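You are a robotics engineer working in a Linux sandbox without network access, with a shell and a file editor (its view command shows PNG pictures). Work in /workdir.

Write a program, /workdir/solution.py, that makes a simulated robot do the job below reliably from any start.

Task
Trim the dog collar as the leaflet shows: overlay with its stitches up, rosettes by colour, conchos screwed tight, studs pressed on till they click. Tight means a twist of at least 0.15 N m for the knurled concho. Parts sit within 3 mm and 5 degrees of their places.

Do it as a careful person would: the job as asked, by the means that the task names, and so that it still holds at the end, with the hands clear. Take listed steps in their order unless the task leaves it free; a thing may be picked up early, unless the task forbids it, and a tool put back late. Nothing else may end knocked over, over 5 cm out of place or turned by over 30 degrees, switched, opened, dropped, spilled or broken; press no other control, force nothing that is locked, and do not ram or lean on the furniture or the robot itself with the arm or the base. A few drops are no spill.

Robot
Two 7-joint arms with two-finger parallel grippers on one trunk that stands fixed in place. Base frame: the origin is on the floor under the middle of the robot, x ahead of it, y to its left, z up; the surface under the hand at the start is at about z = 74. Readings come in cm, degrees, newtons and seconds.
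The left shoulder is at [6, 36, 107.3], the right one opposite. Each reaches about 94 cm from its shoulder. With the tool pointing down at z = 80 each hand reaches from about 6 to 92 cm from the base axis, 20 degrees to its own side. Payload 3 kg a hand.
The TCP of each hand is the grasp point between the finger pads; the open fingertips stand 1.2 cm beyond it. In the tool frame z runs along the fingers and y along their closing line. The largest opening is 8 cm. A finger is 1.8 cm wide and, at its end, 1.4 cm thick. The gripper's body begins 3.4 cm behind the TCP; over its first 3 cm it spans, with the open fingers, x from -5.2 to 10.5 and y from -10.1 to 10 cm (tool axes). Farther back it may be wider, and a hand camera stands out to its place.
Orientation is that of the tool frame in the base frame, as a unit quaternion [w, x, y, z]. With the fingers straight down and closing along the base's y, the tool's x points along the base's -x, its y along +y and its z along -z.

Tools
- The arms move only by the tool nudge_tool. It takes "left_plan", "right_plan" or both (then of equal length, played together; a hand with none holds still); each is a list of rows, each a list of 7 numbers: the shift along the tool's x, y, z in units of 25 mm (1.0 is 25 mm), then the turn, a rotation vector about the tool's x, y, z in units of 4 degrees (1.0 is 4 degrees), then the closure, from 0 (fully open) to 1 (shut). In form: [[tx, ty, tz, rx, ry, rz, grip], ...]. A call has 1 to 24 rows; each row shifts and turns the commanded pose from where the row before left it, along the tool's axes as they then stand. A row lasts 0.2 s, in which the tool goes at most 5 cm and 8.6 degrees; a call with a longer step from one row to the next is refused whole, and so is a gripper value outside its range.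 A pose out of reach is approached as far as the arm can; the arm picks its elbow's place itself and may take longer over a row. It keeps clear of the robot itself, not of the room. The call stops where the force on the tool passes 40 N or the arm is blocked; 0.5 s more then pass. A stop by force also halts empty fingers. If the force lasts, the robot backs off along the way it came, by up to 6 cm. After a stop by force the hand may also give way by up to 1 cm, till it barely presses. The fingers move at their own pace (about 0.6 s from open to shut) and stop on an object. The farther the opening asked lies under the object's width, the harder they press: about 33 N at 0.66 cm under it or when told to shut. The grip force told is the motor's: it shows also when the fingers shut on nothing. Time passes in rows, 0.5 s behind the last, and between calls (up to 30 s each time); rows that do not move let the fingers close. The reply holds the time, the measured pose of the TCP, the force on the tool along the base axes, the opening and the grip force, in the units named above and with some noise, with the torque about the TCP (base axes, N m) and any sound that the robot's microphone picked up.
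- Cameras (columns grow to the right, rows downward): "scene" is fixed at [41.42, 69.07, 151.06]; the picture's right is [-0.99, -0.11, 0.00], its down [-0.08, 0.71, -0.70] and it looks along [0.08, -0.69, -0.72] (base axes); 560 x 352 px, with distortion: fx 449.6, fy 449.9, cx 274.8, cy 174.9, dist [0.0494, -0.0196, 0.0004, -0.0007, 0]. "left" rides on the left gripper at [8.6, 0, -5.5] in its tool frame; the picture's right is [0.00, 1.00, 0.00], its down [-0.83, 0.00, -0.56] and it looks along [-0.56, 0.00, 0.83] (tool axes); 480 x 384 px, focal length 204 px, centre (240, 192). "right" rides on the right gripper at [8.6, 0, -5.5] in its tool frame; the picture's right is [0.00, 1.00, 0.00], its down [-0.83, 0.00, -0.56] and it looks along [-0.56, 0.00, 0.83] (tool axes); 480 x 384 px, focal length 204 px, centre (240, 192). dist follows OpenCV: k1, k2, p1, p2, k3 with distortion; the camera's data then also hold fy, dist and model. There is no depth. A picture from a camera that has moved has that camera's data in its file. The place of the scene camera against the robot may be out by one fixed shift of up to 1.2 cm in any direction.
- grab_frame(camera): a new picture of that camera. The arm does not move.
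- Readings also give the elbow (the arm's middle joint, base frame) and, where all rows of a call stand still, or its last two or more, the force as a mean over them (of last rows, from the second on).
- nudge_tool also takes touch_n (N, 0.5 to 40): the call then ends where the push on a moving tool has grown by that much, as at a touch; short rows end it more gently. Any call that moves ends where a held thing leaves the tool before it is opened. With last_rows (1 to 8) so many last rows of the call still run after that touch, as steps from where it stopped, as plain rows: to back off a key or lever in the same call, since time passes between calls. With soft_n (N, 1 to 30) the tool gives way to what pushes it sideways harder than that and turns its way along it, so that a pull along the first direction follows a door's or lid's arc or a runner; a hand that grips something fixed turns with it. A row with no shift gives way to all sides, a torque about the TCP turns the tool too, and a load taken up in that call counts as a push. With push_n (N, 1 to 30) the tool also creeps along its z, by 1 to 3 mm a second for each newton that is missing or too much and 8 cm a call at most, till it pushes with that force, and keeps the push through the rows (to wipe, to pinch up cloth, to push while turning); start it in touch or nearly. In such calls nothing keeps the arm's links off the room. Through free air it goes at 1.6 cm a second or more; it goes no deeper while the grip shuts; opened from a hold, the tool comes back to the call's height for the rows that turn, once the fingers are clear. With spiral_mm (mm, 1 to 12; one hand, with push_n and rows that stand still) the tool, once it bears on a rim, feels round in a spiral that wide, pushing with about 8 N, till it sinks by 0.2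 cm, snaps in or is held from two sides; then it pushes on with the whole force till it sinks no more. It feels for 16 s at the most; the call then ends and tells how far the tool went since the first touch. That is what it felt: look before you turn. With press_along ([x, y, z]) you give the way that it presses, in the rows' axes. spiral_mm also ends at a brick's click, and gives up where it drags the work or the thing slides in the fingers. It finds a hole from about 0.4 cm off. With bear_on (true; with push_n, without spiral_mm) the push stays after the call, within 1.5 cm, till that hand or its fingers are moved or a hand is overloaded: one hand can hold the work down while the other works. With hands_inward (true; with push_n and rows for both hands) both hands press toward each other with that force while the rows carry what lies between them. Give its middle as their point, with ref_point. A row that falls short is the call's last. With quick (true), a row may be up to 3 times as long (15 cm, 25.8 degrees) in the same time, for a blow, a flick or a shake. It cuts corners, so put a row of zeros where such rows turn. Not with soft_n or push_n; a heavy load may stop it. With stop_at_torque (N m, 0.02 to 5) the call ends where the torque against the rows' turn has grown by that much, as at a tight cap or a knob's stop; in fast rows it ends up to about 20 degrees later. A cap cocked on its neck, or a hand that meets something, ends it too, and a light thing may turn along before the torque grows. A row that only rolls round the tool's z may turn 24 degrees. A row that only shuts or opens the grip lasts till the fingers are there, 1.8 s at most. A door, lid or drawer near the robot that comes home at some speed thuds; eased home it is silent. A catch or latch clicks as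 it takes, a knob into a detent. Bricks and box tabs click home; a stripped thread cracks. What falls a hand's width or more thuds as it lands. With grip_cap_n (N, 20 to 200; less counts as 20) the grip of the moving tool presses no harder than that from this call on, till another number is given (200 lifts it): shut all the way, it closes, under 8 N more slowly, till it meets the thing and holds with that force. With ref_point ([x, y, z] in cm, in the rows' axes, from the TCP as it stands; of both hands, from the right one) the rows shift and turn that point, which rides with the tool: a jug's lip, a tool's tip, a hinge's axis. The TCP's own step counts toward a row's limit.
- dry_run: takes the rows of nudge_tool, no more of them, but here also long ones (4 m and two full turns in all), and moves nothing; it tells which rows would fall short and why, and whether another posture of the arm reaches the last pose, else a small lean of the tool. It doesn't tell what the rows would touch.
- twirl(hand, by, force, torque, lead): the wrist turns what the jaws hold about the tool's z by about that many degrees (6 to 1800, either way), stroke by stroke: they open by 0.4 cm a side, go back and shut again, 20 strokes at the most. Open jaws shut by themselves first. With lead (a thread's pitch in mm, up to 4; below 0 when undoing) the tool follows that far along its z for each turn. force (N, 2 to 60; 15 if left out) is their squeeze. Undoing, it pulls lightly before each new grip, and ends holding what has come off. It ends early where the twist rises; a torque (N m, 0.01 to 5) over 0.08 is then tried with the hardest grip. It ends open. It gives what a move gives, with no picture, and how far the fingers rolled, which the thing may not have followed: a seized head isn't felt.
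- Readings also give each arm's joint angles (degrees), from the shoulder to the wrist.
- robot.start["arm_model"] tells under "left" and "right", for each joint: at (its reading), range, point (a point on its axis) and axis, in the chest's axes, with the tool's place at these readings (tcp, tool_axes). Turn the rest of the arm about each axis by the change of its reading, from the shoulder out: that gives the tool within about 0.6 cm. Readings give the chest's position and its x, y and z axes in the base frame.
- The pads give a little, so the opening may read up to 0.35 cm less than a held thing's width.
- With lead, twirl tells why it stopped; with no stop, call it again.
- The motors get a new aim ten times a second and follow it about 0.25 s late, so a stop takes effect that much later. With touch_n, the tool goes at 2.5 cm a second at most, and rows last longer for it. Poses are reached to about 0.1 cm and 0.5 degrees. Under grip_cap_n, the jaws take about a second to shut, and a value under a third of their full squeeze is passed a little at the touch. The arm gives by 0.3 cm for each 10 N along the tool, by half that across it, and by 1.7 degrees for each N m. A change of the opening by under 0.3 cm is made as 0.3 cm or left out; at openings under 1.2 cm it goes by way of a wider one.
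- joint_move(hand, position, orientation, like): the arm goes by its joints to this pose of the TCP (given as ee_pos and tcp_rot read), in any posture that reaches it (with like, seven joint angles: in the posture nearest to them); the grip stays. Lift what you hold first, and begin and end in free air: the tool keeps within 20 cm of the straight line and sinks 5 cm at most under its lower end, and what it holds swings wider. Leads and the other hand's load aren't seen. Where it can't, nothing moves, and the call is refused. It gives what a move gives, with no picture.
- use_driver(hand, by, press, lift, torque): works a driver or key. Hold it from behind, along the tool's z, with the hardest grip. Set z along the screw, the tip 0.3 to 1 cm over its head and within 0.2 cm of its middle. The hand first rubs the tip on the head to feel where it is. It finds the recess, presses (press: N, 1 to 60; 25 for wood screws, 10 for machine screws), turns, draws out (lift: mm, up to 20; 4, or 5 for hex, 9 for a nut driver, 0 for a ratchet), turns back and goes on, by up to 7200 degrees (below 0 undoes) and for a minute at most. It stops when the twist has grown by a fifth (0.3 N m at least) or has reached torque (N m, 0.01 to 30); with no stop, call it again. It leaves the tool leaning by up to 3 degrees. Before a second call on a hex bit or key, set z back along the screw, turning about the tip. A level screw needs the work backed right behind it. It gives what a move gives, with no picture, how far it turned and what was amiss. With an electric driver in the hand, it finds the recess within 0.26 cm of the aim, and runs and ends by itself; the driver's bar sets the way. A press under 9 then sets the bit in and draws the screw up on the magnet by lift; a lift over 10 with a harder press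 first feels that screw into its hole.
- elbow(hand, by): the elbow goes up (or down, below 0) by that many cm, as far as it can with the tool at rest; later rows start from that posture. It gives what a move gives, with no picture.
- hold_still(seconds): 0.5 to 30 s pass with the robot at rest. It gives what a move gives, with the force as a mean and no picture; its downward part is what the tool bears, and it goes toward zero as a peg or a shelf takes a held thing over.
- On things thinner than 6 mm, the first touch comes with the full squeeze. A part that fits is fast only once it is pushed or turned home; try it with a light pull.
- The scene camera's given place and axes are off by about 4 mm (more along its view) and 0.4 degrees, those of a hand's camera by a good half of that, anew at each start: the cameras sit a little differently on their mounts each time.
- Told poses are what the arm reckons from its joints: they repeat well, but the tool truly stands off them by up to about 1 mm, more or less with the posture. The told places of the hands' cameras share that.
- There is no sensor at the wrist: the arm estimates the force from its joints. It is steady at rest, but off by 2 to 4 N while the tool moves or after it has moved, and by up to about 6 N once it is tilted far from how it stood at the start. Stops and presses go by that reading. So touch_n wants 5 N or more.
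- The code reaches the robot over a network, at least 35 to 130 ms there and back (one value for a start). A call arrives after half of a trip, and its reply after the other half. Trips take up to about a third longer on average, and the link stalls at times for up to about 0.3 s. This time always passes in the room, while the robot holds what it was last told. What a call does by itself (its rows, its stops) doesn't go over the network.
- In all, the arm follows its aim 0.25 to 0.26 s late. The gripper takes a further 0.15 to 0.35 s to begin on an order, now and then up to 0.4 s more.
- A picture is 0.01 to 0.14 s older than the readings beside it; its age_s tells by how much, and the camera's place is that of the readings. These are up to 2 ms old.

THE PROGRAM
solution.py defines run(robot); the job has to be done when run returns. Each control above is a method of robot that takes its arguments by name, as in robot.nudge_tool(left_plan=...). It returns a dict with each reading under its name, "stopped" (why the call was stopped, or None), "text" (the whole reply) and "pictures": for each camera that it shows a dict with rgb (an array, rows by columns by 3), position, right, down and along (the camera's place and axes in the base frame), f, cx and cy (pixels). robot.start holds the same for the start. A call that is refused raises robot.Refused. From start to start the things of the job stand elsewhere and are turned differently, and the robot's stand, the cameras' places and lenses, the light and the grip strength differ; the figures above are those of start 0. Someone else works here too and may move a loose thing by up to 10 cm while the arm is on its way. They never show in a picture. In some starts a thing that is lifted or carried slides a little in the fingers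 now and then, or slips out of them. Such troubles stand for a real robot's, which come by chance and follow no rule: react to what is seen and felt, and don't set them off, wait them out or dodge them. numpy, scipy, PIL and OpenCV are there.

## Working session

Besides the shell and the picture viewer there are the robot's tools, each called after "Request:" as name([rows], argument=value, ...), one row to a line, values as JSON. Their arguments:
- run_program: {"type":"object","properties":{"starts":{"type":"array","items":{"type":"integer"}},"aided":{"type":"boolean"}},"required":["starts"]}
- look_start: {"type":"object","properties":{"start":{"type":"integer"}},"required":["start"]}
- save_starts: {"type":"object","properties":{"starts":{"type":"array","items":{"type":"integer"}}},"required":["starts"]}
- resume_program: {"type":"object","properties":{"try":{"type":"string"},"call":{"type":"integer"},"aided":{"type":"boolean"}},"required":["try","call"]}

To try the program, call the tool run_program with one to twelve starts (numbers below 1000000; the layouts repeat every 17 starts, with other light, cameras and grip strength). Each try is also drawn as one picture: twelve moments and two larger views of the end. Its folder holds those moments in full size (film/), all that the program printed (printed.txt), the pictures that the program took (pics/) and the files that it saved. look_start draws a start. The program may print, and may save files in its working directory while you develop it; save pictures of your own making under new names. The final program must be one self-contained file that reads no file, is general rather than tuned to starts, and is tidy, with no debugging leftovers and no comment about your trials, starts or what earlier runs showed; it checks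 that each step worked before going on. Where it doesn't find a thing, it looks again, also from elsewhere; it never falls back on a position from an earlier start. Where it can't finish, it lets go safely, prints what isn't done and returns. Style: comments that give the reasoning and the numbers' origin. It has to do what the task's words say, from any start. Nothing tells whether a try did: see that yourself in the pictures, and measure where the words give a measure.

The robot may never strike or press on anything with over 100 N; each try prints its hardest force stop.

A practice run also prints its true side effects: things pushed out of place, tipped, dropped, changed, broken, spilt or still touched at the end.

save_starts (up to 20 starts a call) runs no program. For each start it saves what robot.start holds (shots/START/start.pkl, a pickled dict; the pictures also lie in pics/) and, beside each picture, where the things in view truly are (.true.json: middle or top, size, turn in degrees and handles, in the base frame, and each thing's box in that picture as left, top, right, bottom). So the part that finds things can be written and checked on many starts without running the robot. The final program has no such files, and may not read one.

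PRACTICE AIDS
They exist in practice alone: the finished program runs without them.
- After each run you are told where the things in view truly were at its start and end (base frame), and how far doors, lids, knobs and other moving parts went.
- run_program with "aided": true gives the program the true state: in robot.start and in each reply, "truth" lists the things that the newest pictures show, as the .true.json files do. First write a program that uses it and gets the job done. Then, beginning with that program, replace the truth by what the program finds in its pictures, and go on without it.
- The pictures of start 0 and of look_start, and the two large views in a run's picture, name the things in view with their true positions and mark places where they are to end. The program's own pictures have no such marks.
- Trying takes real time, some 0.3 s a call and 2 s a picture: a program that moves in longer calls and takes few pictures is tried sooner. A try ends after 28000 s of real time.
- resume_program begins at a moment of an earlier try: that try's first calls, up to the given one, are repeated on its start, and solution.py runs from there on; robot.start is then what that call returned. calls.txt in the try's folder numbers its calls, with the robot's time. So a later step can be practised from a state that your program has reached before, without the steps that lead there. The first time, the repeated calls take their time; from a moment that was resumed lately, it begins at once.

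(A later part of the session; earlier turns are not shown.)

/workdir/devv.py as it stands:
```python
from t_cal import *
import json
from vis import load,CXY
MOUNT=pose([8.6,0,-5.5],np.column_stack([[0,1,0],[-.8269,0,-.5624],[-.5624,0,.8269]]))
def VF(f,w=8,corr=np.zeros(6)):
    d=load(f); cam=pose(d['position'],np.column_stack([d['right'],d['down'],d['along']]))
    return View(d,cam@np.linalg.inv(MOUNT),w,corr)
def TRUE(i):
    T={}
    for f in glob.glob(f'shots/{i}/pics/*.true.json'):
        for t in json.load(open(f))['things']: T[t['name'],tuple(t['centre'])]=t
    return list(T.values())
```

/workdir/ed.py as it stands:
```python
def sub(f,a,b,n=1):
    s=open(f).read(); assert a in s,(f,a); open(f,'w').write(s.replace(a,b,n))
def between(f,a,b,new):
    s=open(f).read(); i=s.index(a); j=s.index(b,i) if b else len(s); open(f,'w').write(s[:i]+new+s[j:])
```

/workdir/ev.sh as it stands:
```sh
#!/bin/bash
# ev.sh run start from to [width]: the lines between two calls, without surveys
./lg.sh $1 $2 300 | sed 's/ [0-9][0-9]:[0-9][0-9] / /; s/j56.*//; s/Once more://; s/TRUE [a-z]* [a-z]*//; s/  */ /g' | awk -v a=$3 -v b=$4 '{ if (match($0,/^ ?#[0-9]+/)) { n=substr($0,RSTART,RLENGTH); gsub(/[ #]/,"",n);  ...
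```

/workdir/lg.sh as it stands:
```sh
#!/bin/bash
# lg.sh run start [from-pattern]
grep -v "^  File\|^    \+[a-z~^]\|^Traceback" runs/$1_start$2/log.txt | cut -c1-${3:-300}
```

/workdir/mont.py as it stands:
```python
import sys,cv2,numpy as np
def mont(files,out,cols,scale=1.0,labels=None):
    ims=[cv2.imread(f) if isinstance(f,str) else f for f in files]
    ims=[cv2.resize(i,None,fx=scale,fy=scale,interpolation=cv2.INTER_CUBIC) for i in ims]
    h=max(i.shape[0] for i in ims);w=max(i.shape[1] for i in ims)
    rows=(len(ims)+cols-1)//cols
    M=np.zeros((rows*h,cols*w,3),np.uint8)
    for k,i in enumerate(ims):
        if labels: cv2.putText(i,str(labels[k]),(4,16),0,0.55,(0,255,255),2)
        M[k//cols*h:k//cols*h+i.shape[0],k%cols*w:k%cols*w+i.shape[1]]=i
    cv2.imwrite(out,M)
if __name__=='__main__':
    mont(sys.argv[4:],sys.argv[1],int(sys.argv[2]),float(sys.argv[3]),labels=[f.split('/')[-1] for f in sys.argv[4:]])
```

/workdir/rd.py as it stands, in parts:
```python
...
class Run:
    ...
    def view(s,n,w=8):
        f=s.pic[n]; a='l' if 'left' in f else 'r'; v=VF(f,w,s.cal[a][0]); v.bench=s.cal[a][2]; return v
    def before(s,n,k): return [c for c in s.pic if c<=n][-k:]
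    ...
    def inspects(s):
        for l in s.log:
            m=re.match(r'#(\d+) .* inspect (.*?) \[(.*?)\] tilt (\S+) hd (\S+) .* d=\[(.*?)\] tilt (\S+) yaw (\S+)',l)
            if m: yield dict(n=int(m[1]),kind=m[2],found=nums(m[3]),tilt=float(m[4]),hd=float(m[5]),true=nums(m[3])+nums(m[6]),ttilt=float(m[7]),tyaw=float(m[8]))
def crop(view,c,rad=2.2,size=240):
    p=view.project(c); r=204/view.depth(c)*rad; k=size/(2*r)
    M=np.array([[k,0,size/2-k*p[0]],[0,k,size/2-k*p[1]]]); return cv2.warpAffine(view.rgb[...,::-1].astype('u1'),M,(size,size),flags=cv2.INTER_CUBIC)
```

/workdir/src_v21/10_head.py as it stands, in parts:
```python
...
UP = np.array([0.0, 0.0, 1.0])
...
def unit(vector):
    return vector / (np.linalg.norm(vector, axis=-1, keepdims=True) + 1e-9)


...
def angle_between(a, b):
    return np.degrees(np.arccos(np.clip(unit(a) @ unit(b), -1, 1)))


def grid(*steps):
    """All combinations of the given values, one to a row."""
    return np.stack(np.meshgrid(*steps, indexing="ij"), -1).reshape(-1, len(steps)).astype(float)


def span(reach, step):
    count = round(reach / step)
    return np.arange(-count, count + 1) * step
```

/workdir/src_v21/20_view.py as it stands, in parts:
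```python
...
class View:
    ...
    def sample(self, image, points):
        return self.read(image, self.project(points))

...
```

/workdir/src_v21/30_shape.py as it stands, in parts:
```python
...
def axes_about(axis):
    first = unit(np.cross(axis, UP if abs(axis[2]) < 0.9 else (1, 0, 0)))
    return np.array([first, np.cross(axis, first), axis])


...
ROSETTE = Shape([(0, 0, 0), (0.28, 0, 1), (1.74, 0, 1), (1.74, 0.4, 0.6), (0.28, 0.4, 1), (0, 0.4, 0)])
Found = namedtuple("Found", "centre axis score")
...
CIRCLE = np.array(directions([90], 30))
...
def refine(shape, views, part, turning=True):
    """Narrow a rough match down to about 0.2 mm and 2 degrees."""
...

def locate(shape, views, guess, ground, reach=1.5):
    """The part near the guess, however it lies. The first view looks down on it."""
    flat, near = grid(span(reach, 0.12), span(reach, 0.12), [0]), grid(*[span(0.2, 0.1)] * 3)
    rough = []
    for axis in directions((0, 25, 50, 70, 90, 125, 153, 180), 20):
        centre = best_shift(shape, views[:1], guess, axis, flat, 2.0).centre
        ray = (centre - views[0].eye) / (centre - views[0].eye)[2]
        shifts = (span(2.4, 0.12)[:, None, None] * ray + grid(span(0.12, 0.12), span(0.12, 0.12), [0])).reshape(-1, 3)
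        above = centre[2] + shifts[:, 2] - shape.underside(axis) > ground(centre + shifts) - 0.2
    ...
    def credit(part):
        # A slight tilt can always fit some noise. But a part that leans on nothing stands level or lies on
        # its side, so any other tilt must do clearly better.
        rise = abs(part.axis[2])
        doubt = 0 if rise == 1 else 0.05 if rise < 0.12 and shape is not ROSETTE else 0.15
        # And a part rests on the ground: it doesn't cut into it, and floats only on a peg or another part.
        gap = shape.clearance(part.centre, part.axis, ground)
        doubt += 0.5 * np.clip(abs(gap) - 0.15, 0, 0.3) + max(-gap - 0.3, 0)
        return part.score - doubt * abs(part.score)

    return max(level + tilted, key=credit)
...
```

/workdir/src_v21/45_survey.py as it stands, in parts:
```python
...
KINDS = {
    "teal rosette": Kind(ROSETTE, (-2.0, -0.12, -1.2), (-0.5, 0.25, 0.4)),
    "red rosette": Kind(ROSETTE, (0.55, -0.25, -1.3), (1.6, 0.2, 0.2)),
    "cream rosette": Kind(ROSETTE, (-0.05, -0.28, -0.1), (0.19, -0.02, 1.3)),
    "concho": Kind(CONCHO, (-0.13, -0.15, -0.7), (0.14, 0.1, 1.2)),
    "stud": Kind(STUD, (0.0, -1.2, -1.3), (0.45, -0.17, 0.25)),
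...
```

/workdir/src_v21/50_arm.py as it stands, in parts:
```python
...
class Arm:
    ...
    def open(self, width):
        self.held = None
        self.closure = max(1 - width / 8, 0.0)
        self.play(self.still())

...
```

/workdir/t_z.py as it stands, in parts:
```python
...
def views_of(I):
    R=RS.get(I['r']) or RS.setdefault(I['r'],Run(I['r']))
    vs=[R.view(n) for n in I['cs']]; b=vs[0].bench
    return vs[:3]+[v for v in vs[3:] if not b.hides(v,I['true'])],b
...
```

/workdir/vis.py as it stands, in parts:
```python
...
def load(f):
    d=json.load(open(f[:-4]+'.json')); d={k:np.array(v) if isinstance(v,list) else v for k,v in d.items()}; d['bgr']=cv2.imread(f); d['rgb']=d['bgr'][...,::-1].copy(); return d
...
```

Request:
run_program(starts=[34,28,48,32], aided=true)

```text
start 34: the program ran to its end; ended at 2799 s after 1975 calls; force stops 0; side effects: none; picture: runs/022_start34/film.png
truly, at the start (base frame, cm): overlay strap middle [69.7, 1.5, 76.3], turned -90.0 degrees; teal leather rosette middle [64.0, 23.5, 76.4], turned -90.0 degrees; red leather rosette middle [64.0, -12.5, 76.4], turned -90.0 degrees; cream leather rosette middle [64.0, -20.5, 76.4], turned -90.0 degrees; red leather rosette middle [64.0, 15.5, 76.4], turned -90.0 degrees; teal leather rosette middle [64.0, 7.5, 76.4], turned -90.0 degrees; knurled concho middle [46.6, 29.5, 76.1], turned 13.0 degrees; knurled concho middle [48.8, 21.5, 76.1], turned -82.0 degrees; knurled concho middle [47.8, 12.7, 76.1], turned 148.0 degrees; knurled concho middle [36.1, 18.4, 74.7], turned 6.0 degrees; knurled concho middle [37.4, 7.2, 75.2], turned -47.0 degrees; brass stud middle [46.7, -3.8, 76.0], turned -57.0 degrees; brass stud middle [50.0,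 -11.5, 76.0], turned 90.0 degrees; brass stud middle [50.0, -16.5, 76.0], turned 90.0 degrees; brass stud middle [39.3, -5.4, 76.0], turned 14.0 degrees; brass stud middle [43.9, -13.1, 76.0], turned 75.0 degrees
truly, at the end (base frame, cm): overlay strap middle [56.9, 1.5, 76.0], turned -90.0 degrees; teal leather rosette middle [57.0, -11.3, 76.4], turned -90.0 degrees; red leather rosette middle [56.9, -4.9, 76.4], turned 1.0 degrees; cream leather rosette middle [56.9, 1.5, 76.4], turned -90.0 degrees; red leather rosette middle [56.9, 7.8, 76.4], turned -91.0 degrees; teal leather rosette middle [57.0, 14.3, 76.4], turned -92.0 degrees; knurled concho middle [57.0, 1.5, 77.3], turned 12.0 degrees; knurled concho middle [57.0, -4.9, 77.3], turned -92.0 degrees; knurled concho middle [57.0, -11.3, 77.3], turned 150.0 degrees; knurled concho middle [57.0, 14.3, 77.3], turned 34.0 degrees; knurled concho middle [57.0, 7.9, 77.3], turned 43.0 degrees; brass stud middle [57.0, 17.5, 76.8], turned -65.0 degrees; brass stud middle [57.0, 11.1, 76.8], turned 89.0 degrees; brass stud middle [57.0, -1.7, 76.8], turned 90.0 degrees; brass stud middle [57.0, -8.1, 76.8], turned 20.0 degrees; brass stud middle [57.0, 4.7, 76.8], turned -113.0 degrees
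2798.9

start 28: the program ran to its end; ended at 1954 s after 1284 calls; force stops 0; side effects: none; picture: runs/022_start28/film.png
truly, at the start (base frame, cm): overlay strap middle [74.7, 6.5, 76.3], turned -90.0 degrees; teal leather rosette middle [69.0, 28.5, 76.4], turned -90.0 degrees; red leather rosette middle [69.0, -7.5, 76.4], turned -90.0 degrees; cream leather rosette middle [69.0, -15.5, 76.4], turned -90.0 degrees; red leather rosette middle [69.0, 20.5, 76.4], turned -90.0 degrees; teal leather rosette middle [69.0, 12.5, 76.4], turned -90.0 degrees; knurled concho middle [55.0, 28.5, 76.1], turned 90.0 degrees; knurled concho middle [55.0, 22.5, 76.1], turned 90.0 degrees; knurled concho middle [55.4, 14.5, 76.1], turned 126.0 degrees; knurled concho middle [45.7, 16.3, 76.1], turned -9.0 degrees; knurled concho middle [44.0, 8.9, 76.1], turned 160.0 degrees; brass stud middle [56.7, -3.3, 76.0], turned 62.0 degrees; brass stud middle [57.4, -6.8, 76.0], turned 144.0 degrees; brass stud middle [55.0, -11.5, 76.0], turned 90.0 degrees; brass stud middle [43.7, -4.0, 76.0], turned 31.0 degrees; brass stud middle [42.5, -7.5, 74.6], turned -31.0 degrees
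truly, at the end (base frame, cm): overlay strap middle [61.9, 6.5, 76.0], turned -90.0 degrees; teal leather rosette middle [61.9, -6.3, 76.4], turned -91.0 degrees; red leather rosette middle [61.9, 0.1, 76.4], turned -6.0 degrees; cream leather rosette middle [61.9, 6.5, 76.4], turned -90.0 degrees; teal leather rosette middle [61.9, 19.3, 76.4], turned -91.0 degrees; knurled concho middle [62.0, 6.5, 77.3], turned 103.0 degrees; knurled concho middle [62.0, -6.3, 77.3], turned 159.0 degrees; knurled concho middle [62.0, 0.1, 77.3], turned -32.0 degrees; knurled concho middle [62.0, 19.3, 77.3], turned 121.0 degrees; brass stud middle [62.0, 22.5, 76.8], turned 4.0 degrees; brass stud middle [62.0, -3.1, 76.8], turned 20.0 degrees; brass stud middle [62.0, -9.5, 76.8], turned 65.0 degrees; brass stud middle [62.0, 3.3, 76.8], turned 90.0 degrees
1953.7

start 48: the program ran to its end; ended at 2075 s after 1363 calls; force stops 0; side effects: none; picture: runs/022_start48/film.png
truly, at the start (base frame, cm): overlay strap middle [69.7, 1.5, 76.3], turned -90.0 degrees; teal leather rosette middle [64.0, 23.5, 76.4], turned -90.0 degrees; red leather rosette middle [64.0, -12.5, 76.4], turned -90.0 degrees; cream leather rosette middle [64.0, -20.5, 76.4], turned -90.0 degrees; red leather rosette middle [64.0, 15.5, 76.4], turned -90.0 degrees; teal leather rosette middle [64.0, 7.5, 76.4], turned -90.0 degrees; knurled concho middle [50.0, 23.5, 76.1], turned 90.0 degrees; knurled concho middle [50.0, 17.5, 76.1], turned 90.0 degrees; knurled concho middle [48.9, 6.1, 76.1], turned 43.0 degrees; knurled concho middle [44.2, 20.8, 76.1], turned 56.0 degrees; knurled concho middle [42.8, 8.9, 76.1], turned 180.0 degrees; brass stud middle [46.2,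 -1.4, 76.0], turned 153.0 degrees; brass stud middle [49.2, -4.9, 76.0], turned -165.0 degrees; brass stud middle [50.0, -16.5, 76.0], turned 90.0 degrees; brass stud middle [38.6, -1.5, 76.0], turned 135.0 degrees; brass stud middle [37.6, -12.3, 74.6], turned -178.0 degrees
truly, at the end (base frame, cm): overlay strap middle [56.9, 1.6, 76.0], turned -90.0 degrees; teal leather rosette middle [57.0, -11.3, 76.4], turned -91.0 degrees; red leather rosette middle [56.9, -4.8, 76.4], turned -2.0 degrees; knurled concho middle [57.0, -11.2, 77.3], turned 32.0 degrees; knurled concho middle [57.0, -4.8, 77.3], turned 171.0 degrees; brass stud middle [57.0, -14.4, 76.8], turned -67.0 degrees; brass stud middle [57.0, -8.0, 76.8], turned 133.0 degrees
2075.0

start 32: the program ran to its end; ended at 1988 s after 1324 calls; force stops 0; side effects: none; picture: runs/022_start32/film.png
truly, at the start (base frame, cm): overlay strap middle [79.7, -3.5, 76.3], turned -90.0 degrees; teal leather rosette middle [74.0, 18.5, 76.4], turned -90.0 degrees; red leather rosette middle [74.0, -17.5, 76.4], turned -90.0 degrees; cream leather rosette middle [74.0, -25.5, 76.4], turned -90.0 degrees; red leather rosette middle [74.0, 10.5, 76.4], turned -90.0 degrees; teal leather rosette middle [74.0, 2.5, 76.4], turned -90.0 degrees; knurled concho middle [61.5, 19.4, 76.1], turned 125.0 degrees; knurled concho middle [62.1, 12.3, 76.1], turned -180.0 degrees; knurled concho middle [60.1, 4.0, 76.1], turned -105.0 degrees; knurled concho middle [51.5, 12.7, 76.1], turned 163.0 degrees; knurled concho middle [58.3, -1.9, 76.1], turned 31.0 degrees; brass stud middle [60.9, -9.7, 76.0], turned -81.0 degrees; brass stud middle [60.0, -16.5, 76.0], turned 90.0 degrees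; brass stud middle [60.0, -21.5, 76.0], turned 90.0 degrees; brass stud middle [51.9, -7.1, 76.0], turned 168.0 degrees; brass stud middle [57.1, -15.0, 76.0], turned -124.0 degrees
truly, at the end (base frame, cm): overlay strap middle [67.0, -3.6, 76.0], turned -90.0 degrees; teal leather rosette middle [67.1, -16.4, 76.4], turned -90.0 degrees; red leather rosette middle [67.1, -9.9, 76.4], turned -88.0 degrees; cream leather rosette middle [67.1, -3.6, 76.4], turned -90.0 degrees; red leather rosette middle [67.0, 2.8, 76.4], turned -93.0 degrees; teal leather rosette middle [67.1, 9.2, 76.4], turned -91.0 degrees; knurled concho middle [67.1, 9.2, 77.3], turned -64.0 degrees; knurled concho middle [67.1, -3.6, 77.3], turned -99.0 degrees; knurled concho middle [67.1, -10.0, 77.3], turned -126.0 degrees; knurled concho middle [67.1, 2.8, 77.3], turned 145.0 degrees; knurled concho middle [67.1, -16.4, 77.3], turned 12.0 degrees; brass stud middle [67.1, 12.4, 76.8], turned -22.0 degrees; brass stud middle [67.1, -0.4, 76.8], turned 113.0 degrees; brass stud middle [67.1, -13.2, 76.8], turned 90.0 degrees; brass stud middle [67.1, 6.0, 76.8], turned 161.0 degrees; brass stud middle [67.1, -6.8, 76.8], turned -115.0 degrees
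1987.7
```

```bash
cd /workdir; for s in 34 28 48 32; do echo == $s; ./ev.sh 022 $s 0 3000 130 | grep -v "thread True\| sat \|spiral\|twirl\| pick \|tilt 0 hd 0.*tilt 0 yaw" | head -70; done
```

```text
== 34
#75 t92 r colours ('teal rosette', 'red rosette', 'cream rosette', 'red rosette', 'teal rosette')
#106 t124 r overlay d=[ 0.02 -0.21 -0.03] tilt 0 yaw -90.0
DROP red rosette at 1.5 -4.0 0
 induced drop.
#281 t300 r inspect red rosette [58.91 -2.55 76.08] tilt 0 hd 0 [0.53 0.34 0.17] d=[ 0.09 -0.05 0.22] tilt 10 yaw -90.0
#288 t314 r raked [ 1.93 -4.15 0.19] -> [ 4.39 -4.16 1.95] [-0.5, -1.2, 0.9]
 the fingers find no room at the red rosette.
#334 t367 r inspect red rosette [59.62 -2.49 76.06] tilt 12 hd -0 [0.51 0.86 0.46 0.68 0.87 0.73] d=[-0.02 -0.11 0.04] tilt 10 yaw
#342 t389 r raked [ 2.64 -4.09 0.17] -> [ 5.05 -4.12 1.94] [-2.1, -0.1, 2.0]
 the fingers find no room at the red rosette.
#388 t440 r inspect red rosette [59.61 -2.5 76.07] tilt 12 hd -0 [0.6 0.86 0.51 0.63 0.87 0.71] d=[ 0.09 -0.1 0.03] tilt 11 yaw -9
#397 t460 r raked [ 2.63 -4.1 0.18] -> [ 5.07 -4.09 1.88] [-1.2, 0.5, -0.9]
 the fingers find no room at the red rosette.
#443 t511 r inspect red rosette [59.64 -2.47 76.06] tilt 13 hd 2 [0.7 0.82 0.48 0.7 0.9 0.64] d=[ 0.06 -0.13 0.04] tilt 11 yaw -90
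#451 t533 r raked [ 2.65 -4.07 0.17] -> [ 5.07 -4.01 1.91] [-0.5, 0.2, -1.6]
 the fingers find no room at the red rosette.
#487 t570 r inspect red rosette [59.56 -2.48 76.08] tilt 0 hd 0 [0.54 0.57 0.4 ] d=[ 0.04 -0.02 0.02] tilt 11 yaw -90.0
 #508 nudge_tool t598 [56.91, -4.59, 77.36] F [-1.4, -0.3, -0.3] w 3.49 ['the right tool went since the first touch: [-0.08, -0.04
#777 t1198 r inspect concho [36.1 18.5 74.68] tilt 180 hd -180 [1.44 1. 0.62 0.85 0.99 0.85] d=[-0. -0.1 0.02] tilt 180 yaw 6.0
#797 t1226 r put_down [43.52 13.54 76.49] pitch 52 
#818 t1250 r inspect concho [43.99 13.58 76.48] tilt 92 hd 0 [0.73 0.37 0.42 0.23 0.22 0.36] d=[-0.29 -0.08 0.02] tilt 90 yaw -93.
#840 t1286 r put_down [43.42 13.62 76.58] pitch 52 
#861 t1311 r inspect concho [43.84 13.65 76.08] tilt 180 hd -180 [1.32 1.02 0.87 0.67 1.02 0.72] d=[ 0.06 -0.05 0.02] tilt 180 yaw
#882 t1342 r put_down [43.54 13.66 76.55] pitch 52 
#903 t1366 r inspect concho [44.06 13.74 76.49] tilt 91 hd 2 [0.62 0.44 0.34 0.19 0.32 0.53] d=[-0.36 -0.14 0.01] tilt 90 yaw 90.0
#925 t1403 r put_down [43.52 13.63 76.56] pitch 52 
#946 t1428 r inspect concho [43.8 13.66 76.08] tilt 180 hd -180 [1.48 1.03 0.74 0.57 1.03 0.86] d=[-0. -0.06 0.02] tilt 180 yaw -1
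#967 t1459 r put_down [43.54 13.6 76.47] pitch 52 
#988 t1484 r inspect concho [37.24 7.45 75.22] tilt 47 hd 169 [0.74 0.43 0.43 0.6 0.8 0.5 ] d=[ 0.06 -0.05 -0.02] tilt 46 yaw -41.
#1007 t1510 r put_down [43.49 6.14 76.53] pitch 47 
 the concho won't stand upright.
DROP concho at -1.6 5.3 35
 induced drop.
#1078 t1588 r inspect concho [55.17 6.14 76.51] tilt 159 hd 25 [1.15 0.82 0.35 0.2 0.96 0.27] d=[-0.07 -0.14 0.39] tilt 23 yaw -32
#1099 t1619 r put_down [49.46 6.11 76.65] pitch -28 
#1120 t1643 r inspect concho [50.05 6.28 76.48] tilt 91 hd 2 [0.71 0.46 0.3 0.34 0.45 0.54] d=[ 0.05 -0.08 0.02] tilt 90 yaw 90.0
#1142 t1680 r put_down [45.04 6.07 76.62] pitch 52 
 #1165 nudge_tool t1702 [45.26, 6.14, 81.05] F [-0.8, 0.8, 0.3] w 0.0 ['stopped in row 2 (right hand): the held thing left the too
 the concho slipped out of the fingers.
 no loose concho lies where one was seen.
DROP concho at 0.7 8.0 35
 induced drop.
#1289 t1845 l inspect concho [58.23 10. 77.04] tilt 13 hd 61 [0.96 0.6 0.86 0.64 0.65 0.39] d=[-0.03 0.1 0.06] tilt 12 yaw -58.0
#1308 t1876 l put_down [49.57 10.41 76.05] pitch 20 
 no loose concho lies where one was seen.
#1423 t2108 l inspect concho [43.75 13.42 76.45] tilt 91 hd -179 [0.6 0.57 0.53 0.62 0.46 0.41] d=[-0.05 0.08 0.05] tilt 90 yaw 90
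 #1437 nudge_tool t2123 [43.79, 13.47, 78.82] F [-0.3, -0.7, 0.2] w 0.0 ['stopped in row 1 (left hand): the held thing left the to
 the concho slipped out of the fingers.
 no loose concho lies where one was seen.
DROP stud at -0.9 2.4 0
 induced drop.
#1683 t2488 l raked [-0.89 2.39 0.9 ] -> [-1.56 2.35 2.22] [-0.7, 0.0, 0.9]
 the fingers find no room at the stud.
#1722 t2531 l inspect stud [52.76 3.65 75.98] tilt 94 hd 1 [0.85 0.72 0.75 0.76 0.75 0.53] d=[-0.06 0.15 0.02] tilt 90 yaw 93.0
#1744 t2566 l put_down [45.06 2.83 76.44] pitch 52 
DROP stud at -0.9 -16.9 20
 induced drop.
ALL DONE
== 28
#75 t97 r colours ('teal rosette', 'red rosette', 'cream rosette', 'red rosette', 'teal rosette')
#108 t135 l overlay d=[-0.03 -0.07 -0.04] tilt 0 yaw -90.0
 #175 nudge_tool t199 [61.99, 12.96, 77.31] F [0.4, 0.7, 1.4] w 3.43 ['the left tool went since the first touch: [-0.09, 0.05, -0.
DROP red rosette at -2.8 -6.0 0
 induced drop.
#292 t318 r inspect red rosette [58.69 0.37 75.92] tilt 14 hd 178 [0.55 0.67 0.67 0.67 0.82 0.53] d=[0.11 0.13 0.08] tilt 15 yaw -
#299 t337 r raked [-3.22 -6.06 0.05] -> [-3.03 -6.19 1.57] [-2.2, -0.4, 0.8]
 the fingers find no room at the red rosette.
#334 t371 r inspect red rosette [57.04 1.25 75.59] tilt 0 hd 0 [0.81 0.71 0.64] d=[0.06 0.15 0.21] tilt 7 yaw -95.0
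 the concho slipped out of the fingers.
 no loose concho lies where one was seen.
DROP concho at -0.9 4.5 20
 induced drop.
#717 t1104 l inspect concho [60.92 11.28 76.74] tilt 166 hd 76 [0.67 0.44 0.31 0.42 0.86 0.76] d=[-0.12 -0.18 0.36] tilt 15 yaw 88
#738 t1136 l put_down [51.5 11.09 76.63] pitch 49 
#759 t1160 l inspect concho [51.93 11.08 76.47] tilt 90 hd 0 [0.47 0.43 0.44 0.32 0.86 0.29] d=[-0.03 -0.08 0.03] tilt 90 yaw -91.
#781 t1196 l put_down [50.07 11.05 76.64] pitch 52 
DROP concho at 1.6 14.1 20
 induced drop.
#915 t1446 l inspect concho [63.87 21.31 76.9 ] tilt 24 hd 32 [0.7 0.36 0.58 0.6 0.41 0.36] d=[-0.07 -0.11 0. ] tilt 24 yaw 142.0
#936 t1477 l put_down [54.51 21.51 76.16] pitch 3 
DROP stud at -0.1 2.8 20
 induced drop.
ALL DONE
== 48
#75 t94 r colours ('teal rosette', 'red rosette', 'cream rosette', 'red rosette', 'teal rosette')
#106 t128 r overlay d=[-0. 0.09 -0.03] tilt 0 yaw -90.0
 #138 nudge_tool t178 [56.94, 14.58, 77.18] F [-1.0, 3.3, 7.6] w 3.48 ['the left tool went since the first touch: [-0.07, 0.14, -0
 #176 nudge_tool t216 [56.95, 8.05, 77.19] F [0.9, -1.1, 1.0] w 3.48 ['the left tool went since the first touch: [-0.08, 0.03, -0.
DROP red rosette at -2.0 -7.4 0
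 induced drop.
#283 t322 r inspect red rosette [54.89 -5.93 76.08] tilt 0 hd 0 [0.56 0.29 0.44] d=[0.01 0.13 0.12] tilt 11 yaw -90.0
 #304 nudge_tool t364 [56.94, -4.9, 77.28] F [2.2, -2.7, 6.3] w 3.48 ['the right tool went since the first touch: [-0.16, 0.2, -0.
DROP concho at -1.2 8.1 0
 induced drop.
#616 t1023 l inspect concho [55.27 9.87 76.95] tilt 34 hd 166 [0.76 0.5 0.36 0.46 1.09 0.43] d=[ 0.03 -0.07 0.05] tilt 33 yaw 89.0
#636 t1051 l put_down [49.45 9.04 76.11] pitch 23 
DROP concho at -2.0 12.1 35
 induced drop.
#770 t1300 l inspect concho [54.66 14.35 76.95] tilt 35 hd 168 [0.46 0.54 0.31 0.43 1.03 0.61] d=[ 0.04 -0.05 0.05] tilt 35 yaw 63
#790 t1326 l put_down [49.49 15.11 76.08] pitch 19 
DROP stud at 0.9 3.6 20
 induced drop.
#1010 t1665 l raked [0.9 4.18 0.9 ] -> [1.48 4.24 2.42] [-0.2, -1.3, 5.9]
 the fingers find no room at the stud.
#1187 t1859 l inspect stud [62.94 6.21 75.94] tilt 90 hd -153 [1.11 0.66 0.58 0.62 0.92 0.56] d=[ 0.06 -0.11 0.06] tilt 90 yaw 115
#1207 t1887 l put_down [45.08 6.06 76.18] pitch 52 
DROP stud at -1.0 -15.6 35
 induced drop.
 the fingers find no stud on the post.
#1290 t1985 l inspect stud [ 52.87 -13.05 75.96] tilt 92 hd -5 [0.83 0.82 0.81 0.68 0.91 0.44] d=[ 0.03 -0.05 0.04] tilt 90 yaw 86
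#1312 t2021 l put_down [ 45.08 -11.93 76.71] pitch 52 
ALL DONE
== 32
#75 t95 r colours ('teal rosette', 'red rosette', 'cream rosette', 'red rosette', 'teal rosette')
#106 t128 r overlay d=[0.05 0.11 0.01] tilt 0 yaw -90.0
 #138 nudge_tool t164 [67.05, 9.44, 77.18] F [0.4, 0.6, 0.5] w 3.5 ['the left tool went since the first touch: [-0.06, 0.03, -0.91
 #176 nudge_tool t199 [67.02, 2.95, 77.15] F [0.9, 1.9, -0.5] w 3.5 ['the left tool went since the first touch: [-0.07, 0.03, -0.9
 #216 nudge_tool t243 [67.05, -3.61, 77.18] F [0.2, 1.8, -0.5] w 3.5 ['the right tool went since the first touch: [0.04, 0.01, -0.
DROP red rosette at 0.2 -3.4 0
 induced drop.
#287 t315 r inspect red rosette [67.03 -6.92 76.34] tilt 0 hd 0 [0.44 0.36 0.28] d=[-0.03 0.12 0.26] tilt 7 yaw -89.0
DROP concho at -0.6 6.7 20
 induced drop.
#624 t997 l inspect concho [65.52 4.42 76.63] tilt 148 hd -31 [0.82 0.64 0.58 0.24 1.11 0.37] d=[-0.22 -0.02 0.37] tilt 30 yaw 146
#645 t1028 l put_down [59.49 4.22 76.36] pitch -28 
#666 t1053 l inspect concho [59.96 4.33 76.48] tilt 91 hd -2 [0.62 0.52 0.36 0.46 0.52 0.47] d=[-0.06 -0.13 0.02] tilt 90 yaw -89.
#688 t1088 l put_down [55.04 4.13 76.65] pitch 52 
DROP concho at 0.2 13.9 35
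 induced drop.
#825 t1342 l inspect concho [67.36 11.44 77.17] tilt 17 hd 77 [0.82 0.53 0.59 0.52 0.67 0.51] d=[-0.06 -0.14 0.03] tilt 17 yaw -15
#844 t1371 l put_down [59.5 11.7 76.1] pitch 17 
DROP stud at -0.3 2.6 35
 induced drop.
#1070 t1712 r inspect stud [66.38 -1.52 76.96] tilt 33 hd 138 [0.56 0.54 0.15 0.45 0.12 0.28] d=[0.02 0.12 0.04] tilt 34 yaw 64.0
#1077 t1734 r raked [-0.58 2.09 1.12] -> [-2.96 2.55 2.87] [1.1, 1.5, -3.3]
 the fingers find no room at the stud.
DROP stud at 1.0 -15.7 20
 induced drop.
ALL DONE
```

```bash
cd /workdir && cat t_z.py; cat > t_k.py <<'E'
from rd import *
from mont import mont
import sys
ims=[]
for r,n in [a.split('/') for a in sys.argv[1:]]:
    R=Run(r); I=[i for i in R.inspects() if i['n']==int(n)][0]
    ims+=[crop(R.view(c),I['true'],1.9,200) for c in R.before(int(n),6)]
mont(ims,'view/a.png',6)
E
python3 t_k.py 022_start34/818 022_start34/903 022_start34/1120 022_start34/1078 022_start28/717 022_start32/624
```

```text
from rd import *
from t_s import draw
import pickle,os
def cases2(pats=('01[46789]*','02*')):
    out=[]
    for d in sorted(sum([glob.glob('runs/'+p) for p in pats],[])):
        r=d[5:]
        try: R=Run(r)
        except Exception: continue
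        for I in R.inspects():
            l=[l for l in R.log if l.startswith('#%d '%I['n']) and 'inspect' in l][0]
            k=len(nums(re.findall(r'\[(.*?)\]',l)[1]))
            if np.linalg.norm(I['true']-I['found'])>0.6 or ('stud' in I['kind'])!=('brass' in l): continue
            I.update(r=r,cs=R.before(I["n"],k if r<'015' else 6 if k>3 else 3),k=k); out.append(I)
    return out
RS={}
def views_of(I):
    R=RS.get(I['r']) or RS.setdefault(I['r'],Run(I['r']))
    vs=[R.view(n) for n in I['cs']]; b=vs[0].bench
    return vs[:3]+[v for v in vs[3:] if not b.hides(v,I['true'])],b
def true_axis(I): return turn((I['tyaw']-90)*UP)@turn((0,I['ttilt'],0))@UP
if __name__=='__main__':
    C=cases2(); pickle.dump(C,open('cases.pkl','wb'))
    from collections import Counter
    print(Counter((I['kind'][-7:],I['ttilt']>5) for I in C))
    S=[I for I in C if I['kind']=='stud' and I['ttilt']>5]
    for I in S: print(I['r'],I['n'],I['k'],'true',I['ttilt'],I['tyaw'],'found',I['tilt'],I['hd'])
    ims=[]
    for I in [I for I in S if abs(I['tilt']-I['ttilt'])>20][:8:2]:
        vs,b=views_of(I); ims+=[crop(v,I['true'],1.3,200) for v in vs]+[np.zeros((200,200,3),'u1')]*(6-len(vs))
    mont(ims,'view/a.png',6,1.0)
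```

View /workdir/view/a.png

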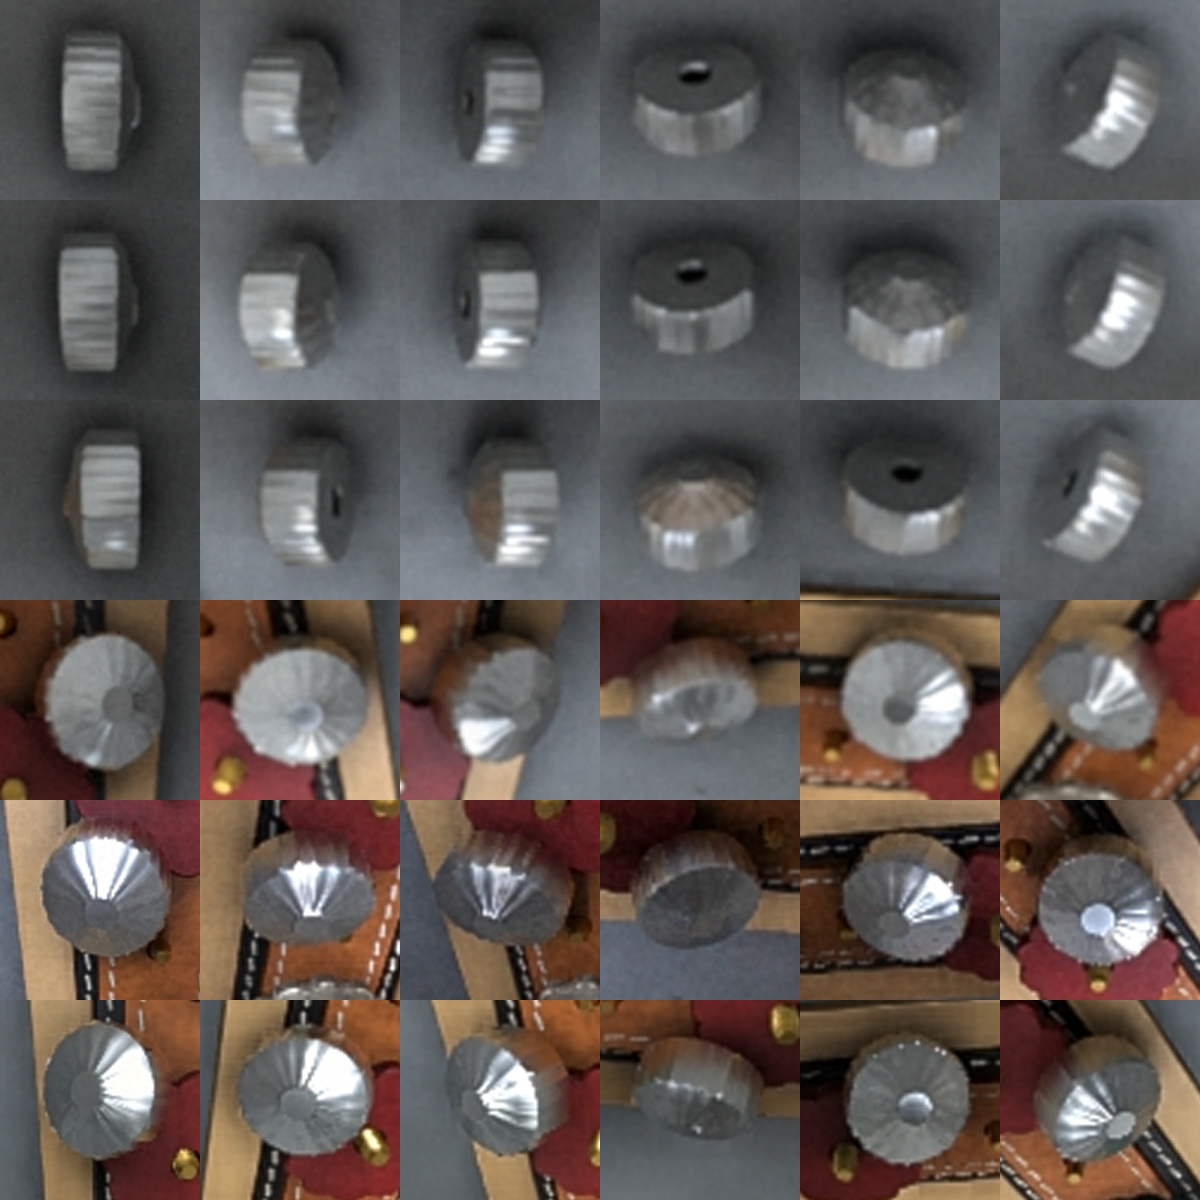

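```bash
cd /workdir && python3 t_z.py | head -1; cat > t_h.py <<'E'
from t_z import *
from multiprocessing import Pool
C=pickle.load(open('cases.pkl','rb'))
C=[I for i,I in enumerate(C) if I['r']>'015' and 'ros' not in I['kind'] and (I['ttilt']>5 or I['k']>3 or i%3==0)]
def one(I):
    vs,b=views_of(I); shape=KINDS[I['kind']].shape; out=[]
    for V in ([vs[:3],vs] if I['k']>3 else [vs]):
        F=locate(shape,V,I['true']+(0.2,-0.2,0.1),b.ground)
        T=refine(shape,V,Found(F.centre+2*shape.waist*F.axis,-F.axis,0),turning=abs(F.axis[2])<1)
        out.append((tuple(F),tuple(T)))
    return I,out
if __name__=='__main__':
    with Pool(2) as P: X=P.map(one,C)
    pickle.dump(X,open('twin.pkl','wb')); print(len(X))
E
time python3 t_h.py
cat > t_h2.py <<'E'
from t_z import *
X=pickle.load(open('twin.pkl','rb'))
def hole(shape,view,part,r=0.5):
    centre=part.centre-shape.height/2*part.axis
    cos=unit(view.eye-centre)@-part.axis
    if cos<0.4: return None
    light=np.log(cv2.GaussianBlur(view.rgb.mean(-1),(0,0),0.7)+10)
    plane=axes_about(part.axis)
    inside=view.sample(light,centre+grid(span(.16,.04),span(.16,.04),[0])@plane)
    ring=view.sample(light,centre+r*CIRCLE@plane)
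    return np.percentile(ring,25)-np.percentile(inside,20)
rows=[]
for I,out in X:
    vs,b=views_of(I); shape=KINDS[I['kind']].shape
    for V,(F,T) in zip([vs[:3],vs] if I['k']>3 else [vs],out):
        F,T=Found(*F),Found(*T); t=angle_between(F.axis,UP)
        right=abs(t-I['ttilt'])<abs(180-t-I['ttilt']) if abs(I['ttilt']-90)>10 else np.linalg.norm(F.centre-I['true'])<np.linalg.norm(T.centre-I['true'])
        G,B=(F,T) if right else (T,F)
        h=lambda P:[round(float(x),2) for x in (hole(shape,v,P) for v in V) if x is not None]
        rows.append((I['r'],I['n'],I['kind'],len(V),I['ttilt'],round(t),right,abs(angle_between(G.axis,UP)-I['ttilt'])<15,h(G),h(B),round(G.score/B.score,2)))
pickle.dump(rows,open('twin2.pkl','wb'))
for k in ('concho','stud'):
    for name,j in (('true hole',8),('false hole',9)):
        v=[np.mean(r[j]) for r in rows if r[2]==k and r[j] and r[7]]; print(k,name,len(v),np.percentile(v,[0,2,10,25,50,75,90,98,100]).round(2))
for r in rows:
    if not r[6] or (r[8] and np.mean(r[8])<.3) or (r[9] and np.mean(r[9])>.15): print(*r)
E
python3 t_h2.py | cut -c1-170
```

```text
Counter({('stud', False): 130, ('concho', False): 122, ('rosette', False): 101, ('concho', True): 58, ('stud', True): 44, ('rosette', True): 29})
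167
concho true hole 44 [1.02 1.04 1.11 1.21 1.34 1.41 1.54 1.78 1.79]
concho false hole 89 [-0.58 -0.49 -0.36 -0.3  -0.16 -0.06  0.08  0.12  0.15]
stud true hole 54 [-0.11  0.24  0.38  0.45  0.78  0.98  1.1   1.16  1.19]
stud false hole 75 [-0.79 -0.74 -0.6  -0.48 -0.34 -0.21 -0.17 -0.08 -0.04]
016_start104 433 stud 3 90.0 92 True True [0.24] [] 1.5
016_start104 433 stud 6 90.0 90 True True [0.24, 0.32] [-0.62] 1.44
016_start12 1017 stud 3 0.0 180 False True [] [-0.44, -0.52, -0.38] 0.94
016_start5 146 concho 6 53.0 127 False True [] [-0.32, -0.29, -0.4, -0.18] 0.99
017_start41 616 concho 3 0.0 180 False True [] [-0.2, -0.45, -0.44] 1.03
017_start41 616 concho 6 0.0 180 False True [] [-0.19, -0.44, -0.41, -0.25, -0.05, -0.14] 1.09
019_start24 1178 stud 3 0.0 155 False False [] [-0.98, -0.86, -0.9] 0.7
019_start24 1224 stud 3 127.0 0 False False [-0.25, -0.73, -0.55] [] 0.99
019_start24 1279 stud 3 90.0 151 False False [] [-0.67, -0.49, -0.83] 0.85
019_start24 1279 stud 6 90.0 149 False False [] [-0.72, -0.49, -0.85, -0.77, -0.58, -0.55] 0.91
019_start25 2137 stud 3 90.0 96 False True [-0.11] [] 0.36
019_start29 600 concho 3 90.0 93 False True [] [] 0.9
019_start29 1297 stud 3 28.0 101 False False [] [] 0.55
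022_start28 717 concho 3 15.0 166 False True [] [-0.1, -0.54, -0.34] 1.0
022_start28 717 concho 6 15.0 166 False True [] [-0.1, -0.48, -0.32, 0.05, 0.02, -0.46] 0.97
022_start28 915 concho 3 24.0 153 False True [] [-0.36, -0.43, -0.12] 0.95
022_start32 624 concho 3 30.0 148 False True [] [-0.05, -0.11, -0.73] 0.97
022_start34 818 concho 3 90.0 93 False True [] [] 0.88
022_start34 818 concho 6 90.0 92 False True [1.26] [-0.44] 0.98
022_start34 903 concho 3 90.0 92 False True [] [] 0.81
022_start34 903 concho 6 90.0 91 False True [1.21] [-0.39] 0.93
022_start34 1078 concho 3 23.0 159 False True [] [0.09, 0.05, 0.02] 0.98
022_start34 1078 concho 6 23.0 159 False True [] [0.09, 0.06, 0.03, 0.1, 0.38, -0.34] 0.97
real	3m1.520s
user	5m23.279s
sys	0m3.802s
```

```bash
cd /workdir && python3 - <<'E'
from ed import *
sub('src/30_shape.py','''def locate(shape, views, guess, ground, reach=1.5):''','''def hole_darkness(shape, view, part):
    """How much darker the middle of the part's underside is than the ring about it, as a log."""
    light = np.log(cv2.GaussianBlur(view.rgb.mean(-1), (0, 0), 0.7) + 10)
    middle, plane = part.centre - shape.height / 2 * part.axis, axes_about(part.axis)
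    inside = view.sample(light, middle + grid(span(0.16, 0.04), span(0.16, 0.04), [0]) @ plane)
    return np.percentile(view.sample(light, middle + 0.5 * CIRCLE @ plane), 25) - np.percentile(inside, 20)


def locate(shape, views, guess, ground, reach=1.5):''')
sub('src/30_shape.py','''        return part.score - doubt * abs(part.score)
''','''        # A metal part's blind hole tells its ends apart: it gives 0.3 to 1.8, the other end under 0.15.
        facing = [view for view in views if angle_between(part.centre - view.eye, part.axis) < 63]
        if facing and shape is not ROSETTE:
            doubt += np.clip(0.5 - 2 * np.mean([hole_darkness(shape, view, part) for view in facing]), -0.15, 0.5)
        return part.score - doubt * abs(part.score)
''')
E
cat > t_v.py <<'E'
from t_z import *
from multiprocessing import Pool
C=pickle.load(open('cases.pkl','rb'))
C=[I for i,I in enumerate(C) if I['r']>'015' and (I['ttilt']>5 or I['k']>3 or i%3==0)]
def one(I):
    vs,b=views_of(I); shape=KINDS[I['kind']].shape; out=[]
    for V in ([vs[:3],vs] if I['k']>3 else [vs]):
        F=locate(shape,V,I['true']+(0.2,-0.2,0.1),b.ground); t=angle_between(F.axis,UP)
        out.append((round(min(t,180-t) if shape is ROSETTE else t),round(float(np.linalg.norm(F.centre-I['true'])),2)))
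    return I,out
with Pool(2) as P: X=P.map(one,C)
print(len(X))
for I,r in X:
    if (r[0][0]<12)!=(I['ttilt']<12) or abs(r[-1][0]-I['ttilt'])>12 or r[-1][1]>.3: print(I['r'],I['n'],I['kind'],I['ttilt'],r)
E
time python3 t_v.py
```

```text
224
019_start17 208 cream rosette 11.0 [(12, 0.13)]
019_start24 212 red rosette 11.0 [(13, 0.06), (12, 0.12)]
019_start24 386 red rosette 11.0 [(12, 0.24)]
019_start24 1224 stud 127.0 [(0, 0.15)]
019_start24 1679 stud 90.0 [(29, 0.12), (0, 0.15)]
019_start25 372 red rosette 11.0 [(12, 0.21)]
019_start25 415 red rosette 11.0 [(12, 0.22)]
019_start29 309 red rosette 11.0 [(13, 0.11)]
022_start34 334 red rosette 10.0 [(12, 0.09), (13, 0.12)]
022_start34 443 red rosette 11.0 [(13, 0.14), (13, 0.15)]
022_start34 487 red rosette 11.0 [(12, 0.1)]
real	3m41.718s
user	6m39.152s
sys	0m5.212s
```

```bash
cd /workdir && grep -a -l "DROP overlay\|overlay slipped\|overlay doesn\|overlay has\|overlay.s holes" runs/*/log.txt; for f in $(grep -a -l "DROP overlay\|overlay slipped\|overlay doesn\|overlay has\|overlay.s holes" runs/01[5-9]*/log.txt runs/02*/log.txt); do echo == $f; grep -a -i "overlay" $f | cut -c1-170 | head -12; done; grep -a -c "slipped out" runs/01[3-9]*/log.txt runs/02*/log.txt | tr '\n' ' '; grep -a -h "is gone from" runs/*/log.txt | sort | uniq -c
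```

```text
runs/012_start5/log.txt
runs/018_start47/log.txt
== runs/018_start47/log.txt
DROP overlay [57.    1.44 79.14]
Once more: the overlay's holes and stitches aren't where it was seen.
#166 t186 39:48 r overlay TRUE overlay  d=[-0.01  0.06 -0.02] tilt 0 yaw -90.0
    job.prepare(); job.lay_overlay(); job.set_rosettes(); job.screw_conchos(); job.press_studs()
runs/013_start0/log.txt:0 runs/013_start13/log.txt:0 runs/013_start2/log.txt:0 runs/013_start5/log.txt:0 runs/014_start102/log.txt:2 runs/014_start104/log.txt:0 runs/014_start114/log.txt:0 runs/014_start5/log.txt:0 runs/016_start102/log.txt:1 runs/016_start104/log.txt:0 runs/016_start12/log.txt:0 runs/016_start5/log.txt:0 runs/017_start35/log.txt:0 runs/017_start38/log.txt:0 runs/017_start41/log.txt:0 runs/017_start50/log.txt:0 runs/018_start35/log.txt:0 runs/018_start43/log.txt:1 runs/018_start44/log.txt:0 runs/018_start47/log.txt:0 runs/019_start17/log.txt:0 runs/019_start24/log.txt:0 runs/019_start25/log.txt:2 runs/019_start29/log.txt:0 runs/020_start0/log.txt:0 runs/020_start2/log.txt:0 runs/020_start24/log.txt:0 runs/020_start29/log.txt:0 runs/021_start16/log.txt:0 runs/021_start2/log.txt:0 runs/021_start24/log.txt:0 runs/021_start29/log.txt:0 runs/022_start28/log.txt:1 runs/022_start32/log.txt:0 runs/022_start34/log.txt:2 runs/022_start48/log.txt:0       1 <run_path>.Stuck: the stud is gone from its place
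      1 Once more: the concho is gone from its place.
      1 Once more: the cream rosette is gone from its place.
      9 Once more: the stud is gone from its place.
```

```bash
cd /workdir && for f in runs/0{0[5-9],1*,2*}_*/log.txt; do n=$(grep -a -c DROP $f); m=$(grep -a -c "Once more" $f); [ $m -gt 0 ] && echo "$f drops $n: $(grep -a "Once more" $f | grep -v induced | sed 's/Once more: //' | sort | uniq -c | tr -s ' ' | tr '\n' ';' | cut -c1-230)"; done 2>/dev/null; ls runs | tr '\n' ' '
```

```text
runs/012_start0/log.txt drops 0:  8 no cream rosette lies where one was seen.;
runs/012_start13/log.txt drops 0:  8 no cream rosette lies where one was seen.;
runs/012_start2/log.txt drops 0:  8 the board wasn't felt where it was seen.;
runs/012_start5/log.txt drops 0:  1 the overlay doesn't go over the posts.;
runs/013_start0/log.txt drops 0:  1 the cream rosette is gone from its place.; 2 the fingers find no room at the concho.;
runs/013_start13/log.txt drops 0:  2 no cream rosette lies where one was seen.;
runs/013_start2/log.txt drops 0:  2 no cream rosette lies where one was seen.;
runs/013_start5/log.txt drops 0:  2 no cream rosette lies where one was seen.;
runs/014_start102/log.txt drops 0:  2 no teal rosette lies where one was seen.; 2 the concho slipped out of the fingers.;
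runs/014_start104/log.txt drops 0:  1 the concho is gone from its place.; 1 the fingers didn't get the stud by its sides.;
runs/014_start114/log.txt drops 0:  7 no concho lies where one was seen.; 1 the fingers find no room at the concho.; 2 the fingers met something at the concho.; 1 the part isn't on its post.;
runs/014_start5/log.txt drops 0:  2 no stud lies where one was seen.; 1 the stud doesn't click.; 8 the stud is gone from its place.;
runs/016_start102/log.txt drops 0:  2 no stud lies where one was seen.; 1 the concho slipped out of the fingers.; 9 the stud doesn't go on its post.; 1 the stud doesn't sit on its post.;
runs/016_start104/log.txt drops 0:  1 the stud is gone from its place.;
runs/016_start12/log.txt drops 0:  1 no concho lies where one was seen.; 1 no stud lies where one was seen.; 1 the concho won't stand upright.; 7 the stud doesn't go on its post.; 3 the stud doesn't sit on its post.;
runs/016_start5/log.txt drops 0:  1 no concho lies where one was seen.; 1 no stud lies where one was seen.; 1 the right arm fell short.;
runs/017_start35/log.txt drops 0:  1 no stud lies where one was seen.; 1 the concho doesn't come tight.;
runs/017_start38/log.txt drops 0:  1 no concho lies where one was seen.;
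runs/017_start41/log.txt drops 0:  1 no concho lies where one was seen.; 4 the collar's stitches aren't where they were.; 4 the fingers met something at the concho.; 2 the left arm was stopped: stopped in row 2 (left hand): the force on the tool passed its limit a
runs/018_start35/log.txt drops 7: 
runs/018_start43/log.txt drops 7:  1 no loose concho lies where one was seen.; 1 the concho doesn't go on its post.; 1 the concho slipped out of the fingers.; 1 the stud doesn't click.; 8 the stud doesn't go on its post.;
runs/018_start44/log.txt drops 7:  4 no stud is to be found.; 5 the fingers didn't get the stud by its sides.;
runs/018_start47/log.txt drops 3:  9 the fingers find no room at the cream rosette.; 1 the overlay's holes and stitches aren't where it was seen.;
runs/019_start17/log.txt drops 1:  20 no cream rosette is to be found.;
runs/019_start24/log.txt drops 10:  7 no concho is to be found.; 3 no loose concho lies where one was seen.; 2 no loose stud lies where one was seen.; 1 the fingers find no room at the red rosette.; 5 the left arm fell short.; 1 the stud doesn't click.; 1 the stud 
runs/019_start25/log.txt drops 11:  6 no concho is to be found.; 1 no loose concho lies where one was seen.; 1 the concho slipped out of the fingers.; 3 the fingers find no room at the concho.; 1 the fingers find no room at the red rosette.; 6 the fingers find no r
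runs/019_start29/log.txt drops 11:  1 no loose concho lies where one was seen.; 1 the fingers find no room at the red rosette.; 6 the fingers find no room at the stud.; 1 the red rosette doesn't go on its post.; 1 the right arm was stopped: stopped in row 8 (right 
runs/022_start28/log.txt drops 4:  1 no loose concho lies where one was seen.; 1 the concho slipped out of the fingers.; 1 the fingers find no room at the red rosette.;
runs/022_start32/log.txt drops 5:  1 the fingers find no room at the stud.;
runs/022_start34/log.txt drops 5:  3 no loose concho lies where one was seen.; 2 the concho slipped out of the fingers.; 1 the concho won't stand upright.; 4 the fingers find no room at the red rosette.; 1 the fingers find no room at the stud.;
runs/022_start48/log.txt drops 5:  1 the fingers find no room at the stud.; 1 the fingers find no stud on the post.;
002_start0 003_start0 004_start0 004_start1 004_start2 004_start3 004_start4 004_start5 004_start6 004_start7 004_start8 005_start10 005_start11 005_start12 005_start13 005_start14 005_start15 005_start16 005_start9 006_start13 007_start13 008_start13 009_start13 010_start0 010_start12 010_start15 010_start18 010_start2 010_start31 010_start5 010_start8 011_start13 012_start0 012_start13 012_start2 012_start5 013_start0 013_start13 013_start2 013_start5 014_start102 014_start104 014_start114 014_start5 015_start2 016_start102 016_start104 016_start12 016_start5 017_start35 017_start38 017_start41 017_start50 018_start35 018_start43 018_start44 018_start47 019_start17 019_start24 019_start25 019_start29 020_start0 020_start2 020_start24 020_start29 021_start16 021_start2 021_start24 021_start29 022_start28 022_start32 022_start34 022_start48 
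```

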